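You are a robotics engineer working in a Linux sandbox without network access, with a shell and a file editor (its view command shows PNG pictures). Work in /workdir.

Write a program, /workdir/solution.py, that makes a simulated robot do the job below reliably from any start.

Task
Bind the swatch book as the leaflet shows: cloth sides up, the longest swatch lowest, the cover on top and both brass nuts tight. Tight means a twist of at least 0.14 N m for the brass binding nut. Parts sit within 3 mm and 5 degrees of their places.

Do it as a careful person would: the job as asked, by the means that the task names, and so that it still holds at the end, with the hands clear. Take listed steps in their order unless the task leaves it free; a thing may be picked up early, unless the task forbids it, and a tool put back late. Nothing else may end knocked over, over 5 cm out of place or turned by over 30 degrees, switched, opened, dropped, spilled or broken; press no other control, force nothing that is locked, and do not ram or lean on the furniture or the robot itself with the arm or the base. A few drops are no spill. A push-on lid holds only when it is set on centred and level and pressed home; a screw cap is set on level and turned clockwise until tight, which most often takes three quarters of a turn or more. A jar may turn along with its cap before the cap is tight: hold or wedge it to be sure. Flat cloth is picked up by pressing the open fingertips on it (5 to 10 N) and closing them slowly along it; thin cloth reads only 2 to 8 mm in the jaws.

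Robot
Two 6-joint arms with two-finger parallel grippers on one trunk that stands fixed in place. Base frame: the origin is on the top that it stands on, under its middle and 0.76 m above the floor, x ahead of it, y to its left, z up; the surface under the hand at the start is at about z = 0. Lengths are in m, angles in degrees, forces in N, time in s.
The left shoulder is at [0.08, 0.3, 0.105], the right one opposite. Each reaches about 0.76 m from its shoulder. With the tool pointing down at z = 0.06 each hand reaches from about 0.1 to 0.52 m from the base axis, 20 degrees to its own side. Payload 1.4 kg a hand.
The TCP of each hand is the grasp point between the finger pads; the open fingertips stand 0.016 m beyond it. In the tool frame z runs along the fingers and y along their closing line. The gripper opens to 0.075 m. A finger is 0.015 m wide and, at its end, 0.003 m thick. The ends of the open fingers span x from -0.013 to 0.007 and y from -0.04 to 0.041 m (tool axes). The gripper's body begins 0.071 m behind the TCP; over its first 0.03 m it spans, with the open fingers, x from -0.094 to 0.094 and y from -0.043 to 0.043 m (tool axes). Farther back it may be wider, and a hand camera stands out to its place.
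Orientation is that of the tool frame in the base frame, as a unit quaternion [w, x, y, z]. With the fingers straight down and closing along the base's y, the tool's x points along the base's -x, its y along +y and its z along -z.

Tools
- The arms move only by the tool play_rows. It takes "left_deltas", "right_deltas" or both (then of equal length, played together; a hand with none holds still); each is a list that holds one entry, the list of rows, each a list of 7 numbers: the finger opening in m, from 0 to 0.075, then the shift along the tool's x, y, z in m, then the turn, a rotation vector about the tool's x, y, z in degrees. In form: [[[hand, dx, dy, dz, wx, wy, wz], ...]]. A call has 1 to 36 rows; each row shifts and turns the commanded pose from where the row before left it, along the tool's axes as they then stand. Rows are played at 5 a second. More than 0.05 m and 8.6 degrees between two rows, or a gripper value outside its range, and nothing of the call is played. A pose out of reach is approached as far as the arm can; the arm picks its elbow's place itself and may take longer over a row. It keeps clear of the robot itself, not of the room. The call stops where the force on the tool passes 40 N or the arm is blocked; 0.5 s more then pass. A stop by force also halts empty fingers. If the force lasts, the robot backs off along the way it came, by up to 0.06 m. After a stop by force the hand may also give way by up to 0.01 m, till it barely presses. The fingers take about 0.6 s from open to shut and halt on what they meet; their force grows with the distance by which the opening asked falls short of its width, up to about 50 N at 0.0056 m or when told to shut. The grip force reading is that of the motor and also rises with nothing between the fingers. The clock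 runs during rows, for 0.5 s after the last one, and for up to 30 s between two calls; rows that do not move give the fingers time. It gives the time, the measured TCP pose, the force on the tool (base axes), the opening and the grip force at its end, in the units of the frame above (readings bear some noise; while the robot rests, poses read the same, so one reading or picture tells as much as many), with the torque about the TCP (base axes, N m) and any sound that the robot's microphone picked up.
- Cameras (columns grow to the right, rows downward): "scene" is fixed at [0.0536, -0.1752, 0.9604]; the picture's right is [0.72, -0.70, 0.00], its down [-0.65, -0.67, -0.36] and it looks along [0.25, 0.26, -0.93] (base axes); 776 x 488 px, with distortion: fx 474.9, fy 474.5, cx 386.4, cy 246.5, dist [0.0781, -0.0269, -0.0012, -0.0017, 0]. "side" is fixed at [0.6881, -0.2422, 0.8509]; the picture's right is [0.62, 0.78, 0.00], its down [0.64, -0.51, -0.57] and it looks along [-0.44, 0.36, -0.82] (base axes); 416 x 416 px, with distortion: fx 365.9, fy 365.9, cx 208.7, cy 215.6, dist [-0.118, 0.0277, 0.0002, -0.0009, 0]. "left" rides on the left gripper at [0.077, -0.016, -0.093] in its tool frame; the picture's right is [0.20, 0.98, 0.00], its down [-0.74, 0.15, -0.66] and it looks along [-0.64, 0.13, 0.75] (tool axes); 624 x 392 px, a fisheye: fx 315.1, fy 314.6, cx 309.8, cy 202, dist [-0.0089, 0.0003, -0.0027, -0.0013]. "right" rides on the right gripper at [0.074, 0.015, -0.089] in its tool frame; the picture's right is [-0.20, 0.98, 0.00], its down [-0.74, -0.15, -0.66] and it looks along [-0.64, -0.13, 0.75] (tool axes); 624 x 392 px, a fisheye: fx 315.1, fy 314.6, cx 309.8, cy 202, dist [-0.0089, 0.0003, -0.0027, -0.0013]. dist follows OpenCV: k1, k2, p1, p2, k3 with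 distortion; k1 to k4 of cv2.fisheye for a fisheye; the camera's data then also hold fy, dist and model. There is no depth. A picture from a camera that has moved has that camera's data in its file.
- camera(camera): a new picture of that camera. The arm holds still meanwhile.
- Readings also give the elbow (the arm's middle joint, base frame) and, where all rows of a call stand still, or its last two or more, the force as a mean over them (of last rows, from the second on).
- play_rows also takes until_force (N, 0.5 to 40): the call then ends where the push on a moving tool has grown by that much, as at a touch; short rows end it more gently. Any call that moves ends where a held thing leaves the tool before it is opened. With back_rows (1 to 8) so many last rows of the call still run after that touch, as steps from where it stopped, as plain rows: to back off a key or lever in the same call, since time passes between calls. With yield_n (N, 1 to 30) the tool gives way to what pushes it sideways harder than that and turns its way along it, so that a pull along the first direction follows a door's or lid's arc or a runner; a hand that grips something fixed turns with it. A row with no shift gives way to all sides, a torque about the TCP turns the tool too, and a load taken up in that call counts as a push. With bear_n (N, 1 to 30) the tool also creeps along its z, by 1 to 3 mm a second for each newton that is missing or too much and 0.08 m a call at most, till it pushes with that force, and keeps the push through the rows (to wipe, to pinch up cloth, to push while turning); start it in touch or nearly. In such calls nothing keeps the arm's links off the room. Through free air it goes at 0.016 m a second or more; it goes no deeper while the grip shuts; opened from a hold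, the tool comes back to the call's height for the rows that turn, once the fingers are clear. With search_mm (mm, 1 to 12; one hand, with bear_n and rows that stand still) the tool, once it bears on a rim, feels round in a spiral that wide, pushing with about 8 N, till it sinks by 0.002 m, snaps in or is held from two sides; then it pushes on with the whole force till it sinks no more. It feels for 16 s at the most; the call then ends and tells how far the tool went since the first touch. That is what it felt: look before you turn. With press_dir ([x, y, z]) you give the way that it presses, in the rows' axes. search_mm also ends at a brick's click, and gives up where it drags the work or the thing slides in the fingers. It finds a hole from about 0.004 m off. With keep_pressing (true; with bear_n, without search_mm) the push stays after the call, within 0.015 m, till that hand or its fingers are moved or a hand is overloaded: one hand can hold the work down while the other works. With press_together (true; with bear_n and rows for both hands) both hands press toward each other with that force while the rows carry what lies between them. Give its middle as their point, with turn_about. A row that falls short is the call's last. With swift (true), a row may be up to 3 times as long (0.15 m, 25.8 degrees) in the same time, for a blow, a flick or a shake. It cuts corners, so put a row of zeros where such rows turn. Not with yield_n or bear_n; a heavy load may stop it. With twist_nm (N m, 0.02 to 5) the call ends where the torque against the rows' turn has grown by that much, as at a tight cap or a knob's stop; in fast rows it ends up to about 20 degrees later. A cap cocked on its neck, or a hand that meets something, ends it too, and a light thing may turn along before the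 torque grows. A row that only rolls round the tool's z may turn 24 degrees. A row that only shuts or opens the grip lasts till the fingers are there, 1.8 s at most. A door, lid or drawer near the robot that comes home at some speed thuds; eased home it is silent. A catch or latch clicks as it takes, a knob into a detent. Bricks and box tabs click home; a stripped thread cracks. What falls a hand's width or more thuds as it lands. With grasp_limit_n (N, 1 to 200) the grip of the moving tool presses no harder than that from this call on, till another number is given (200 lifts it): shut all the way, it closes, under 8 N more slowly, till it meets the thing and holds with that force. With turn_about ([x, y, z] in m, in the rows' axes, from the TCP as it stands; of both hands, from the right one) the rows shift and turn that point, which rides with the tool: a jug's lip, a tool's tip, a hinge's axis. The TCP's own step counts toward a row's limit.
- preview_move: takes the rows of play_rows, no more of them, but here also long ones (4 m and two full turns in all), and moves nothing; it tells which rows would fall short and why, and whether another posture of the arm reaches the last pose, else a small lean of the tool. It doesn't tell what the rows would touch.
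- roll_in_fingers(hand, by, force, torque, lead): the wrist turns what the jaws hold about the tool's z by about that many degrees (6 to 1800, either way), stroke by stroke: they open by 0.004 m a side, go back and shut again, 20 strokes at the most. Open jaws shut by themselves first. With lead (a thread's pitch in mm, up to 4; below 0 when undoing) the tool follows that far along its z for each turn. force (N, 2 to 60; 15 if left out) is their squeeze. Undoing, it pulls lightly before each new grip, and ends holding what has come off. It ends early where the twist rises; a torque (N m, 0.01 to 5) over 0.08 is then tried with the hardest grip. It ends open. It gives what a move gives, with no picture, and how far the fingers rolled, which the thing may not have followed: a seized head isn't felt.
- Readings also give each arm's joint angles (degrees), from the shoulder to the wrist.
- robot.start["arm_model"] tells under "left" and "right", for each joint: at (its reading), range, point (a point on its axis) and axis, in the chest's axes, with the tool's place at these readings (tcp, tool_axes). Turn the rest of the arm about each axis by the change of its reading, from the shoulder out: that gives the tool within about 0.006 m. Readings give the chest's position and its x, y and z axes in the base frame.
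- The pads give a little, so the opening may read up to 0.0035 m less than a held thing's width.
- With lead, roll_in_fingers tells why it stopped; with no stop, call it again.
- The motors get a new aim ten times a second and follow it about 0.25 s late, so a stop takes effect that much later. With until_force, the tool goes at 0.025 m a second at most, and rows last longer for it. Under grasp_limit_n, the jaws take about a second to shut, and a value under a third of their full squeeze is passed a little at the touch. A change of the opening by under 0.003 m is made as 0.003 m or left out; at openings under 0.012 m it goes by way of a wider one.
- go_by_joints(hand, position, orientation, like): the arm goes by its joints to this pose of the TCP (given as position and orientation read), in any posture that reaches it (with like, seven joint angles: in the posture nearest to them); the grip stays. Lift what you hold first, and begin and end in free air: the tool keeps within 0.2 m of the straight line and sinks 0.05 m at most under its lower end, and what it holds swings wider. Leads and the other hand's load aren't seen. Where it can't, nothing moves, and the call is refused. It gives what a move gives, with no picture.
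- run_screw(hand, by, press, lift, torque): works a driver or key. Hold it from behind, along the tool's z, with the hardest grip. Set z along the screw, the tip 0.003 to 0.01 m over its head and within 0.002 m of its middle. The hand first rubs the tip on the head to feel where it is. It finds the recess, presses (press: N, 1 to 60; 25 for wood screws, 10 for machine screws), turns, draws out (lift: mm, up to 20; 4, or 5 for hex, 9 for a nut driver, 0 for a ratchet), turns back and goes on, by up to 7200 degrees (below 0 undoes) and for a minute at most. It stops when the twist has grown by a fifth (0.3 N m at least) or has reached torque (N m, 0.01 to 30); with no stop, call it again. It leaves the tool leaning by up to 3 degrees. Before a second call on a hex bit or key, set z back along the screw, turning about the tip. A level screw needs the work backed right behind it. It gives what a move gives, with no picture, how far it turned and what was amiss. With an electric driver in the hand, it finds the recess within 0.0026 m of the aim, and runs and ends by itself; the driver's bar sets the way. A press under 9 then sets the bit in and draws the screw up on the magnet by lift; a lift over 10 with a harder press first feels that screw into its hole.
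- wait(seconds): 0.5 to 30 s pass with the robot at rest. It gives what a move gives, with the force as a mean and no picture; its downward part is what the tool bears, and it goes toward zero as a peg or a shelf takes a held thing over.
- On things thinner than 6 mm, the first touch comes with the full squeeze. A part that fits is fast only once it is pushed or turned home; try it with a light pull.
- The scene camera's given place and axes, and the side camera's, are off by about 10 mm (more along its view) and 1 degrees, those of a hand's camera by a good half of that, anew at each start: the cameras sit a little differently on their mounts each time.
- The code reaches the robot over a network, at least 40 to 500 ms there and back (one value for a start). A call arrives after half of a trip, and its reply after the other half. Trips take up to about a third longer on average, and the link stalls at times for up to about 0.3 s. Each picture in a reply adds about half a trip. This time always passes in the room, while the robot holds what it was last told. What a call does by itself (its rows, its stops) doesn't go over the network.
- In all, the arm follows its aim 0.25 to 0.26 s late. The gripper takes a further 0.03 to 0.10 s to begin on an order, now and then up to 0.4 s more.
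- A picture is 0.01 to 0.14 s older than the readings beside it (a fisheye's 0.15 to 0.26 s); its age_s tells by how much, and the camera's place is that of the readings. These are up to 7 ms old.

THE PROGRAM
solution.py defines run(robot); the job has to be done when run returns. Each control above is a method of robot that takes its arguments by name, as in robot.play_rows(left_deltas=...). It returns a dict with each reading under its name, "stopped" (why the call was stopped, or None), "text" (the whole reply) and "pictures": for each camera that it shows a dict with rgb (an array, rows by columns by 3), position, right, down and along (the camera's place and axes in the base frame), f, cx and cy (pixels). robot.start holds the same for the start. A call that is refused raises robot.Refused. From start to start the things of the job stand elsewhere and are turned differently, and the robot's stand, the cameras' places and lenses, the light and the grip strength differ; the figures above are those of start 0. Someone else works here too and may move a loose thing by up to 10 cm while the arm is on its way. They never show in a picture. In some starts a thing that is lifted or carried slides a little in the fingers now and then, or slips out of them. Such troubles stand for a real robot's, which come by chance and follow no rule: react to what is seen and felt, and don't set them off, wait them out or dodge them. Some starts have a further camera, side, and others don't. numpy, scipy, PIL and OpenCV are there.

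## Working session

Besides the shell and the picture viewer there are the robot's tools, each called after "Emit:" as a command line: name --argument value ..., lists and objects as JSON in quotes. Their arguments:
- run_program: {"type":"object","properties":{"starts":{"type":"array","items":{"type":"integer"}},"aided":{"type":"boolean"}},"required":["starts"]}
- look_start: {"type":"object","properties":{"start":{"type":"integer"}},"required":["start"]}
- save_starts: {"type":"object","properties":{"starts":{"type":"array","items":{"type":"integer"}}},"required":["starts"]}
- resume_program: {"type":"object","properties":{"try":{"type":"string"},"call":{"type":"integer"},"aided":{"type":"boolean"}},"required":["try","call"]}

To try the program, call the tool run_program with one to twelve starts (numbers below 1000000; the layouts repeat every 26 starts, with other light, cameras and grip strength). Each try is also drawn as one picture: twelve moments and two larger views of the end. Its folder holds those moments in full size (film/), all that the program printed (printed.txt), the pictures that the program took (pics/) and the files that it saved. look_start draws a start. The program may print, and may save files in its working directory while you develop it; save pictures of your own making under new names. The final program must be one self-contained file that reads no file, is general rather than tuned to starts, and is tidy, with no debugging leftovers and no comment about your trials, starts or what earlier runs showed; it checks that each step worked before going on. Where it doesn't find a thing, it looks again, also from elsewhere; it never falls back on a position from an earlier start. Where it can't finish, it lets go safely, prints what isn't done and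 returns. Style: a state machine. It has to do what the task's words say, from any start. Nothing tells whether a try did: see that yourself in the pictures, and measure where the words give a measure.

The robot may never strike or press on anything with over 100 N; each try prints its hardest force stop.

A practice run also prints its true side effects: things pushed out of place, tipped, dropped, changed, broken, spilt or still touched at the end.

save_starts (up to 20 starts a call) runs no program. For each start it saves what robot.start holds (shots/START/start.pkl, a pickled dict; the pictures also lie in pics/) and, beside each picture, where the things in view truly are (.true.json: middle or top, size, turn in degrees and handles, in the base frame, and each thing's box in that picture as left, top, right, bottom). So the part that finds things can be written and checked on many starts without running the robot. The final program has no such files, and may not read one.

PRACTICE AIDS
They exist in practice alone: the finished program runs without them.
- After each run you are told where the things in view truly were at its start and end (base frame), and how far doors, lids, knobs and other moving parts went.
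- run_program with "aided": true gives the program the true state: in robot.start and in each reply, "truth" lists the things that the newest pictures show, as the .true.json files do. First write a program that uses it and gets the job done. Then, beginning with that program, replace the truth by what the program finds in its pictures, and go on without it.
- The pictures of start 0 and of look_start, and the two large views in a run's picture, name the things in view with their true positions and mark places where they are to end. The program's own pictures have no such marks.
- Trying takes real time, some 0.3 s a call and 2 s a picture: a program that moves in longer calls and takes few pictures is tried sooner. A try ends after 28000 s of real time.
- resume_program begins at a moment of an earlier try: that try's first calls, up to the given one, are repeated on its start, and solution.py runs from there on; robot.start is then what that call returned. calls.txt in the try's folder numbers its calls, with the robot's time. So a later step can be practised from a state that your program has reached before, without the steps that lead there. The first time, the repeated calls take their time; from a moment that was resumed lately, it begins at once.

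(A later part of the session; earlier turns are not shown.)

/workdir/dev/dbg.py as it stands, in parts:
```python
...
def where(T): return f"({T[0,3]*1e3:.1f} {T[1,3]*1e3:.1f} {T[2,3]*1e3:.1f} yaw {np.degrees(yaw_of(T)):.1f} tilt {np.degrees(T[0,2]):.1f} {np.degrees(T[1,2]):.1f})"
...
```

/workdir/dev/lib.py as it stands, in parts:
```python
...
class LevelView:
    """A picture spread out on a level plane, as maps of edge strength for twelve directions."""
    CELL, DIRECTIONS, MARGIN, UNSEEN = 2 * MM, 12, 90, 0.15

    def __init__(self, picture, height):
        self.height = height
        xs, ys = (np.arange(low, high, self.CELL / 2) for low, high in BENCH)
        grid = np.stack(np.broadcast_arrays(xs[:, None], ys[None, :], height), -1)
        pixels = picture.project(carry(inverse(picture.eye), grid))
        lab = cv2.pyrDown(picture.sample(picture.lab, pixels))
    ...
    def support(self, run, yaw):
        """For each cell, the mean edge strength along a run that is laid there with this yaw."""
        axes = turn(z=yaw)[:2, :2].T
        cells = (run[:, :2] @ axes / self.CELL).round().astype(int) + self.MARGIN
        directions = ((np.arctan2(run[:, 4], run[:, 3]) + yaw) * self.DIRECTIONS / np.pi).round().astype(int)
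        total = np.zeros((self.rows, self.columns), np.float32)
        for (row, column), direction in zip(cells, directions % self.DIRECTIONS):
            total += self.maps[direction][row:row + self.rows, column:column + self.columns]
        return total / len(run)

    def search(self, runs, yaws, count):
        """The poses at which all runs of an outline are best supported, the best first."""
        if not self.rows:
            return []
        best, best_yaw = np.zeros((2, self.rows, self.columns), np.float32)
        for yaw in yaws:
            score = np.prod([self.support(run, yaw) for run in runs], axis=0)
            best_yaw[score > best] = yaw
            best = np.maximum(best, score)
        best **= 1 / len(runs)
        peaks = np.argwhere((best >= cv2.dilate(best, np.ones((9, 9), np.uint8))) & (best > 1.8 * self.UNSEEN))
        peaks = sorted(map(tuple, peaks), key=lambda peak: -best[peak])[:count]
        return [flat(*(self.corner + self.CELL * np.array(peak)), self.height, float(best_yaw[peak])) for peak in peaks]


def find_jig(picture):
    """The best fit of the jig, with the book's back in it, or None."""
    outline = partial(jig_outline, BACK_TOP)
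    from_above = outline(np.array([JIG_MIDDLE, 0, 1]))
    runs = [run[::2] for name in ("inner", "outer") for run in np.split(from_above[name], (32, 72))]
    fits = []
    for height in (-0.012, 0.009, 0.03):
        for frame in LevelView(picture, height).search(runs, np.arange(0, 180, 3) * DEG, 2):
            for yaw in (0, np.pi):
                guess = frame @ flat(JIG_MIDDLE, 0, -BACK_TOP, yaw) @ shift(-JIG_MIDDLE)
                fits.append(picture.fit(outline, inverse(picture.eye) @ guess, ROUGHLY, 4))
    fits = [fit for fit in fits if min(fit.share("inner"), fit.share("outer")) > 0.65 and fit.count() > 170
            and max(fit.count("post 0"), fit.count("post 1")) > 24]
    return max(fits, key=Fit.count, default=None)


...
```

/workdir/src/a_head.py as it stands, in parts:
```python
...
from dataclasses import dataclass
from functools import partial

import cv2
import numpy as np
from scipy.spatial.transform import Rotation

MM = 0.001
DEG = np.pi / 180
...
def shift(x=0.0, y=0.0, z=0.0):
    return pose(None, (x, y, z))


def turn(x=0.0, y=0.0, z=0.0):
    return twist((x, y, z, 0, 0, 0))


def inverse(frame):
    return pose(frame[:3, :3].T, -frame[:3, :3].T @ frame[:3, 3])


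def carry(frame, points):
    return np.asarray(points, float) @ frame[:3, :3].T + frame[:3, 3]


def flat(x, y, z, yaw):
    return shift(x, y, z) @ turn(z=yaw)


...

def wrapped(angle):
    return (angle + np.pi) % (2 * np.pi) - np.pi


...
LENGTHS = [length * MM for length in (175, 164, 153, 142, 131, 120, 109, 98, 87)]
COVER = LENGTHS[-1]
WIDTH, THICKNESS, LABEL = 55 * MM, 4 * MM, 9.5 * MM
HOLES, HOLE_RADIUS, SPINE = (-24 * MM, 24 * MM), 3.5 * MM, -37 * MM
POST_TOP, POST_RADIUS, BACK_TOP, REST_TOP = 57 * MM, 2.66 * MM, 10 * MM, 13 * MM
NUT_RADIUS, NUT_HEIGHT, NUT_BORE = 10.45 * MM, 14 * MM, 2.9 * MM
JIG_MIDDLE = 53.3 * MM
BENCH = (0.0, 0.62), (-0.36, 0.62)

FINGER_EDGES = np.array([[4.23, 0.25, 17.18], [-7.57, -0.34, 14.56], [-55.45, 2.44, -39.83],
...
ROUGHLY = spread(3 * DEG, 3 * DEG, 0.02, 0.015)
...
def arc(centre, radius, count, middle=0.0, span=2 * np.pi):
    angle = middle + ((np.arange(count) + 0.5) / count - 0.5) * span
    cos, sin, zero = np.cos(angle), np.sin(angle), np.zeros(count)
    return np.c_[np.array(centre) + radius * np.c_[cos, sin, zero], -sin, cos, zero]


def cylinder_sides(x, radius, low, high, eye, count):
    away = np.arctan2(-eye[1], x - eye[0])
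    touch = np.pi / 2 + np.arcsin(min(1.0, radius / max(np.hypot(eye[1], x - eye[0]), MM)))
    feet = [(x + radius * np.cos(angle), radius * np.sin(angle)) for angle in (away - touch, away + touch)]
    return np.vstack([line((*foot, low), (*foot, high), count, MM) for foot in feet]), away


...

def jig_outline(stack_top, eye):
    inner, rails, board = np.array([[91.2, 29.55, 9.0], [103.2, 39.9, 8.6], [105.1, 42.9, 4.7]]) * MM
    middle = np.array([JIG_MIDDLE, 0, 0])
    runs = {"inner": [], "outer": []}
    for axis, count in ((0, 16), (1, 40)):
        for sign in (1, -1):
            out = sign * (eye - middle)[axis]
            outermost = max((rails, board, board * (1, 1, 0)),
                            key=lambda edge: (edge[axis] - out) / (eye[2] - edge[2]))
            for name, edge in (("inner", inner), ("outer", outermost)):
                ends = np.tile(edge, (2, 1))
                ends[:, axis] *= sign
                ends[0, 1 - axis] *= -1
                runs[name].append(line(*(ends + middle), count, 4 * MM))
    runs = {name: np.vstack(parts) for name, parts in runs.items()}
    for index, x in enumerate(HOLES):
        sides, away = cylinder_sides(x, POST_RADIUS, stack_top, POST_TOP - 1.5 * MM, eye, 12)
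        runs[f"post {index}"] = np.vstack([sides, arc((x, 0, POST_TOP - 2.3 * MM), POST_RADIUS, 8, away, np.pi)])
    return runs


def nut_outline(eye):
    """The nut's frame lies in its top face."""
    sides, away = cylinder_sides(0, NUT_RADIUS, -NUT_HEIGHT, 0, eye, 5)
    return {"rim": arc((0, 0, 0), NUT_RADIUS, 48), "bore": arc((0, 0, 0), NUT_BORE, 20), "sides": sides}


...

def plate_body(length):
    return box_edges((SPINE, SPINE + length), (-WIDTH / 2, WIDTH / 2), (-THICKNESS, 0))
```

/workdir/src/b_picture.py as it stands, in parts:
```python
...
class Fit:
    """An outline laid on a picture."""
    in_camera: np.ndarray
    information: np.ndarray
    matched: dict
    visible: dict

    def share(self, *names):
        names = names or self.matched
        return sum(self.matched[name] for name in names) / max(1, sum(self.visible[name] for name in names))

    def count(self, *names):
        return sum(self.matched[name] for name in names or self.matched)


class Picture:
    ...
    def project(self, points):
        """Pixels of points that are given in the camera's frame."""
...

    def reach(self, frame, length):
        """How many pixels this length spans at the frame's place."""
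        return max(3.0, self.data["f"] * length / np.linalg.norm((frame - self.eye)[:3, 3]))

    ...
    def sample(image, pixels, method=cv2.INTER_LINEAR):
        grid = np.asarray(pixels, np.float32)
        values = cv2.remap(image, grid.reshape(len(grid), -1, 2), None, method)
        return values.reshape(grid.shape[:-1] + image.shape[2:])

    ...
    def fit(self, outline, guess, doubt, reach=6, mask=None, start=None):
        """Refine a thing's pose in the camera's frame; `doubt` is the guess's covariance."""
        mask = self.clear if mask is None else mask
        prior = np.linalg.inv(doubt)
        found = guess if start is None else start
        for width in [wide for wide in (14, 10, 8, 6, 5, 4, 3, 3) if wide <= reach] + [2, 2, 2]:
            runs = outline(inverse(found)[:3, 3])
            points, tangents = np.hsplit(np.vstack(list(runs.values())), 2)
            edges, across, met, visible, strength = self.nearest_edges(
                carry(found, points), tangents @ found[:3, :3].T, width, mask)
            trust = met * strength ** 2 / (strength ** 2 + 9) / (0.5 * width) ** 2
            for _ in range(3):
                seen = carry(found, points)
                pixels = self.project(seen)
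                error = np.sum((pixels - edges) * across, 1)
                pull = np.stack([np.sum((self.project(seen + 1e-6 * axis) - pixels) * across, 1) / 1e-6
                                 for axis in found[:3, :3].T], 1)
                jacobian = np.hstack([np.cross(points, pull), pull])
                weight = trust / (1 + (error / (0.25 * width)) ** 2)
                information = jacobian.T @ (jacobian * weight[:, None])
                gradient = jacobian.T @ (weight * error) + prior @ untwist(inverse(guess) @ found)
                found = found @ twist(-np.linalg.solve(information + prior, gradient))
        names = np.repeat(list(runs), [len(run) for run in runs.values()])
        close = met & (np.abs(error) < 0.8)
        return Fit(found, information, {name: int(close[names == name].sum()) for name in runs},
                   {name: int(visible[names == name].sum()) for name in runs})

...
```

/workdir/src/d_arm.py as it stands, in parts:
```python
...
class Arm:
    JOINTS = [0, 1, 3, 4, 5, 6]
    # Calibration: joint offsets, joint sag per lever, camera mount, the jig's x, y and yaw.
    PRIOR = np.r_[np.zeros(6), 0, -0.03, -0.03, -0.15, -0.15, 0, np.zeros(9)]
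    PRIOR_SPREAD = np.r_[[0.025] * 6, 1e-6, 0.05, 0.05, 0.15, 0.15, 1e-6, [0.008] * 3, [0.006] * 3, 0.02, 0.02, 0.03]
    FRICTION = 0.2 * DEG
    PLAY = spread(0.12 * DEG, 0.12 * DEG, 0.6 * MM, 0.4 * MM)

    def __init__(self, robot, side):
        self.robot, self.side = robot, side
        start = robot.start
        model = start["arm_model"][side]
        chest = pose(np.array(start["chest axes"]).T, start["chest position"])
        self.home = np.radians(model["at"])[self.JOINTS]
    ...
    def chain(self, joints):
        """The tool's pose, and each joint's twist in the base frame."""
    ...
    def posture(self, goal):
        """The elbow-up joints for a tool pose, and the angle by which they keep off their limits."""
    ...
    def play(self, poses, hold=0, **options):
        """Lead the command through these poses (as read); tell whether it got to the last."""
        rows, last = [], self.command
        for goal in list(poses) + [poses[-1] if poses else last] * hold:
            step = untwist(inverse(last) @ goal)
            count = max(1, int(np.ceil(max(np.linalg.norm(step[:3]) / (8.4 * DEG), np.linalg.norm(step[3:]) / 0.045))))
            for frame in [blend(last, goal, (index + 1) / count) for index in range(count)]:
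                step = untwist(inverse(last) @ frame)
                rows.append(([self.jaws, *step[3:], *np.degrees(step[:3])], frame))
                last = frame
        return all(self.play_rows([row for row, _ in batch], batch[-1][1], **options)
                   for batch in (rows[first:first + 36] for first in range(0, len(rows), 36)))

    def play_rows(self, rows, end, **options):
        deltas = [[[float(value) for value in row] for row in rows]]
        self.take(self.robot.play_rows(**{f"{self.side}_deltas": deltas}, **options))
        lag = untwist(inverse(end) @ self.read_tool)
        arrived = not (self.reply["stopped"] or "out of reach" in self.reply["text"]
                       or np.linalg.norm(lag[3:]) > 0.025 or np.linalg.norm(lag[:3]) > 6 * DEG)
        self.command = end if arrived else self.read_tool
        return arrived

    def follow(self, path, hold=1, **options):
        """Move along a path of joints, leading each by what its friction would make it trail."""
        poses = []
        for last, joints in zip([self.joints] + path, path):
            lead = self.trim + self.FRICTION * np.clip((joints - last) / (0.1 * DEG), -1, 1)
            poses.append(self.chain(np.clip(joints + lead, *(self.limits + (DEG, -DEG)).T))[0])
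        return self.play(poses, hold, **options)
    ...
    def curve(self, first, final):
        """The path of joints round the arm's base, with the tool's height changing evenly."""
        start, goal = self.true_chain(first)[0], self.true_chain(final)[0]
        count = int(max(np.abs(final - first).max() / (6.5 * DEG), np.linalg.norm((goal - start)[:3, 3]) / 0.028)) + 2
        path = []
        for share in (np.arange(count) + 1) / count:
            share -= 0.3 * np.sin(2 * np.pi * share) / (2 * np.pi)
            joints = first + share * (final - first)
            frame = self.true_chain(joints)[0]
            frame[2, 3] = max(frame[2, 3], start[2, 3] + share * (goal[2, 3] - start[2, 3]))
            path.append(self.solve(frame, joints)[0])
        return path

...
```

```bash
cd /workdir && cat > src/c_find.py <<'EOF'
# --------------------------------------------------------------------------------------------
# Finding things anywhere on the bench
# --------------------------------------------------------------------------------------------

class LevelView:
    """A picture spread out on a level plane, as maps of edge strength for twelve directions."""
    CELL, DIRECTIONS, MARGIN, UNSEEN = 2 * MM, 12, 90, 0.15

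    def __init__(self, picture, height):
        self.height = height
        xs, ys = (np.arange(low, high, self.CELL / 2) for low, high in BENCH)
        grid = np.stack(np.broadcast_arrays(xs[:, None], ys[None, :], height), -1)
        pixels = picture.project(carry(inverse(picture.eye), grid))
        lab = cv2.pyrDown(picture.sample(picture.lab, pixels))
        clear = picture.sample(picture.clear, pixels, cv2.INTER_NEAREST)[::2, ::2]
        clear = cv2.erode(np.ascontiguousarray(clear), np.ones((5, 5), np.uint8))
        left, top, self.columns, self.rows = cv2.boundingRect(clear)
        self.corner = np.array([xs[2 * top], ys[2 * left]])
        window = np.s_[top:top + self.rows, left:left + self.columns]
        by_x, by_y = (slope[window] for slope in np.gradient(lab, axis=(0, 1)))
        angles = np.arange(self.DIRECTIONS) * np.pi / self.DIRECTIONS
        slopes = [np.linalg.norm(by_y * np.cos(angle) - by_x * np.sin(angle), axis=2) for angle in angles]
        self.maps = []
        for index, across in enumerate(slopes):
            edge = np.maximum(across - slopes[index - self.DIRECTIONS // 2], 0)
            edge = np.where(clear[window] > 0, edge / (edge + 2.5), self.UNSEEN)
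            self.maps.append(np.pad(edge.astype(np.float32), self.MARGIN, constant_values=self.UNSEEN))

    def support(self, run, yaw):
        """For each cell, the mean edge strength along a run that is laid there with this yaw."""
        axes = turn(z=yaw)[:2, :2].T
        cells = (run[:, :2] @ axes / self.CELL).round().astype(int) + self.MARGIN
        directions = ((np.arctan2(run[:, 4], run[:, 3]) + yaw) * self.DIRECTIONS / np.pi).round().astype(int)
        total = np.zeros((self.rows, self.columns), np.float32)
        for (row, column), direction in zip(cells, directions % self.DIRECTIONS):
            total += self.maps[direction][row:row + self.rows, column:column + self.columns]
        return total / len(run)

    def search(self, runs, yaws, count):
        """The poses at which all runs of an outline are best supported, the best first."""
        if not self.rows:
            return []
        best, best_yaw = np.zeros((2, self.rows, self.columns), np.float32)
        for yaw in yaws:
            score = np.prod([self.support(run, yaw) for run in runs], axis=0)
            best_yaw[score > best] = yaw
            best = np.maximum(best, score)
        best **= 1 / len(runs)
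        peaks = np.argwhere((best >= cv2.dilate(best, np.ones((9, 9), np.uint8))) & (best > 1.8 * self.UNSEEN))
        peaks = sorted(map(tuple, peaks), key=lambda peak: -best[peak])[:count]
        return [flat(*(self.corner + self.CELL * np.array(peak)), self.height, float(best_yaw[peak])) for peak in peaks]


class Face:
    """The top face of a thing, straightened out of a picture. Its coordinates are millimetres."""

    def __init__(self, picture, in_camera, x_range, y_range):
        self.x, self.y = np.meshgrid(np.arange(*x_range), np.arange(*y_range))
        pixels = picture.project(carry(in_camera, np.stack([self.x, self.y, 0 * self.x], -1) * MM))
        self.lab = cv2.GaussianBlur(picture.sample(picture.lab, pixels), (0, 0), 0.8)
        self.usable = picture.sample(picture.clear, pixels, cv2.INTER_NEAREST) > 0

    def difference(self, region):
        """How far each sample's colour is from the colour of this region."""
        return np.linalg.norm(self.lab - np.median(self.lab[region], axis=0), axis=2)

    def has_hole(self, x, radius):
        distance = np.hypot(self.x - x / MM, self.y) * MM
        ring = (distance > radius + 2.5 * MM) & (distance < radius + 5.5 * MM)
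        difference = self.difference(ring)
        return difference[distance < 0.7 * radius].max() > 2.1 * np.percentile(difference[ring], 75) + 1

    def cloth_end(self, low, high):
        """Where the cloth's colour stops in two lanes beside the middle line; NaN if that is hidden."""
        lanes = (np.abs(self.y[:, 0]) >= low) & (np.abs(self.y[:, 0]) < high)
        usable = self.usable[lanes]
        colours = (self.lab[lanes] * usable[..., None]).sum(0) / (usable.sum(0)[:, None] + 1e-6)
        for index in np.flatnonzero(self.x[0, 4:-9] > 40):
            if usable[:, index + 8].mean() < 0.3:
                break
            if np.linalg.norm(colours[index + 8] - colours[index]) > 9:
                steps = np.linalg.norm(np.diff(colours[index + 3:index + 13], axis=0), axis=1)
                return (self.x[0, index + 3 + steps.argmax()] + 0.5) * MM
        return np.nan


@dataclass(eq=False)
class Spot:
    """A sight of a loose part. A nut's length is 0, that of a plate with a hidden end NaN."""
    length: float
    frame: np.ndarray
    fit: Fit

    @property
    def distance(self):
        return np.linalg.norm(self.fit.in_camera[:3, 3])

    def mismatch(self, part):
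        if np.isnan(self.length):
            return 10 * MM if part.length else np.inf
        error = abs(self.length - part.length)
        return error if error < (5.5 * MM if self.distance < 0.28 else 14 * MM) else np.inf

    def footprint(self):
        if self.length == 0:
            return carry(self.frame, Nut.footprint)
        return carry(self.frame, patch((SPINE, SPINE + np.fmin(self.length, LENGTHS[0])), WIDTH / 2))


def find_jig(picture):
    """The best fit of the jig, with the book's back in it, or None."""
    from_above = jig_outline(np.array([JIG_MIDDLE, 0, 1]))
    runs = [run[::2] for name in ("inner", "outer") for run in np.split(from_above[name], (32, 72))]
    fits = []
    for height in (-0.012, 0.009, 0.03):
        for frame in LevelView(picture, height).search(runs, np.arange(0, 180, 3) * DEG, 2):
            for yaw in (0, np.pi):
                guess = inverse(picture.eye) @ frame @ flat(JIG_MIDDLE, 0, -BACK_TOP, yaw) @ shift(-JIG_MIDDLE)
                fits.append(picture.fit(lambda eye: jig_outline(eye) | posts_outline(BACK_TOP, (0, 1), eye),
                                        guess, ROUGHLY, picture.reach(guess, 3 * MM)))
    fits = [fit for fit in fits if min(fit.share("inner"), fit.share("outer")) > 0.65 and fit.count() > 150
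            and max(fit.count("post 0"), fit.count("post 1")) > 24]
    return max(fits, key=Fit.count, default=None)


def find_plates(picture, height):
    hole_end = partial(plate_outline, LENGTHS[-1], with_end=False)
    runs = [run[::2] for run in hole_end(None).values()]
    for frame in LevelView(picture, height).search(runs, np.arange(0, 360, 3) * DEG, 14):
        guess = inverse(picture.eye) @ frame
        fit = picture.fit(hole_end, guess, ROUGHLY, picture.reach(guess, 3 * MM))
        face = Face(picture, fit.in_camera, (-45, 165), (-26, 27))
        cloth = (np.abs(face.x) < 33) & (face.y > -12) & (face.y < 23)
        if (min(fit.share("near"), fit.share("far"), fit.share("spine") + 0.15) > 0.6
                and np.percentile(face.difference(cloth)[cloth], 80) < 14
                and all(face.has_hole(x, HOLE_RADIUS) for x in HOLES)):
            end = np.fmin(face.cloth_end(19, 24), face.cloth_end(0, 13) + LABEL)
            yield Spot(end - SPINE, picture.eye @ fit.in_camera, fit)


def find_nuts(picture, height):
    rim, bore = arc((0, 0, 0), NUT_RADIUS, 24), arc((0, 0, 0), NUT_BORE, 8)
    for frame in LevelView(picture, height).search([*np.split(rim, 3), bore], [0], 8):
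        guess = inverse(picture.eye) @ frame
        fit = picture.fit(nut_outline, guess, ROUGHLY, picture.reach(guess, 2 * MM))
        face = Face(picture, fit.in_camera, (-17, 18), (-17, 18))
        radius = np.hypot(face.x, face.y)
        top, around = (radius > 4.5) & (radius < 9), (radius > 13) & (radius < 16)
        difference = face.difference(top)
        if (fit.share("rim") > 0.8 and face.has_hole(0, NUT_BORE)
                and np.percentile(difference[around], 40) > max(15, 3 * np.percentile(difference[top], 60))):
            yield Spot(0.0, picture.eye @ fit.in_camera, fit)


EOF
python3 - <<'EOF'
s=open('src/a_head.py').read()
s=s.replace("COVER = LENGTHS[-1]\n","")
s=s.replace("def jig_outline(stack_top, eye):","def jig_outline(eye):")
old=s[s.index("    runs = {name: np.vstack(parts) for name, parts in runs.items()}\n"):s.index("def nut_outline")]
new='''    return {name: np.vstack(parts) for name, parts in runs.items()}


def posts_outline(stack_top, indices, eye):
    runs = {}
    for index in indices:
        sides, away = cylinder_sides(HOLES[index], POST_RADIUS, stack_top, POST_TOP - 1.5 * MM, eye, 12)
        tip = arc((HOLES[index], 0, POST_TOP - 2.3 * MM), POST_RADIUS, 8, away, np.pi)
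        runs[f"post {index}"] = np.vstack([sides, tip])
    return runs


'''
s=s.replace(old,new)
old=s[s.index("def plate_body"):]
new='''def patch(x_range, half_width):
    """Points that cover a level rectangle."""
    xs, ys = (np.linspace(low, high, int((high - low) / (8 * MM)) + 2) for low, high in (x_range, (-half_width, half_width)))
    return np.array([(x, y, 0) for x in xs for y in ys])


'''
s=s.replace(old,new)
s=s.replace("from scipy.spatial.transform import Rotation","from scipy.spatial import cKDTree\nfrom scipy.spatial.transform import Rotation")
s=s.replace("from functools import partial\n","from functools import partial\nfrom itertools import product\n")
s=s.replace("BENCH = (0.0, 0.62), (-0.36, 0.62)\n","BENCH = (0.0, 0.62), (-0.38, 0.64)\nLEAFLET_X = 0.565\n")
s=s.replace('''def wrapped(angle):''','''def apart(one, other):
    return np.linalg.norm((one - other)[:2, 3])


def wrapped(angle):''')
open('src/a_head.py','w').write(s)

s=open('src/b_picture.py').read()
s=s.replace('''    def reach(self, frame, length):
        """How many pixels this length spans at the frame's place."""
        return max(3.0, self.data["f"] * length / np.linalg.norm((frame - self.eye)[:3, 3]))''','''    def reach(self, in_camera, length):
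        """How many pixels this length spans at a thing's place."""
        return max(3.0, self.data["f"] * length / np.linalg.norm(in_camera[:3, 3]))''')
s=s.replace('''    visible: dict

''','''    visible: dict
    score: float

''')
s=s.replace('''                   {name: int(visible[names == name].sum()) for name in runs})''','''                   {name: int(visible[names == name].sum()) for name in runs},
                   np.sum(close * strength / (strength + 8)))''')
open('src/b_picture.py','w').write(s)

s=open('src/d_arm.py').read()
s=s.replace('''        rows, last = [], self.command
''','''        rows, last = [], self.command
        most = 20 * DEG if options.get("swift") else 8.4 * DEG
''').replace("np.linalg.norm(step[:3]) / (8.4 * DEG)","np.linalg.norm(step[:3]) / most")
s=s.replace('''        self.command = end if arrived else self.read_tool
        return arrived
''','''        self.command = end
        if not arrived:
            self.resync()
        return arrived

    def resync(self):
        """Infer the command from where the arm rests."""
        self.command = self.chain(self.joints + self.trim)[0]
''')
s=s.replace('''            frame[2, 3] = max(frame[2, 3]''','''            frame[0, 3] = min(frame[0, 3], max(start[0, 3], goal[0, 3]))
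            frame[2, 3] = max(frame[2, 3]''')
s=s.replace('''    # Calibration

    @property
    def mount''','''    def reaches(self, *goals):
        return all(self.posture(goal)[1] > 2 * DEG for goal in goals)

    # Calibration

    @property
    def mount''')
open('src/d_arm.py','w').write(s)
EOF
sed -n 1,400p src/d_arm.py | grep -n "def " 
```

```text
17:    def __init__(self, robot, side):
40:    def chain(self, joints):
50:    def levers(self, joints):
55:    def true_chain(self, joints):
58:    def solve(self, goal, joints, chain=None):
71:    def posture(self, goal):
81:    def reaches(self, *goals):
87:    def mount(self):
91:    def jig(self):
96:    def tool(self):
99:    def learn_mount(self, picture):
113:    def learn(self, picture, fit, height=None):
122:    def calibrate(self):
143:    def take(self, reply):
153:    def picture_from(self, data):
165:    def look(self):
170:    def play(self, poses, hold=0, **options):
184:    def play_rows(self, rows, end, **options):
195:    def resync(self):
199:    def follow(self, path, hold=1, **options):
207:    def retrim(self, joints):
210:    def straight(self, *goals, step=0.02):
221:    def glide(self, *goals, step=0.02, hold=1, **options):
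224:    def curve(self, first, final):
238:    def swing(self, final, before=(), hold=2):
246:    def miss(self, goal):
249:    def settle(self, goal, tolerance=0.6 * MM, tries=4):
260:    def set_jaws(self, opening, **options):
```

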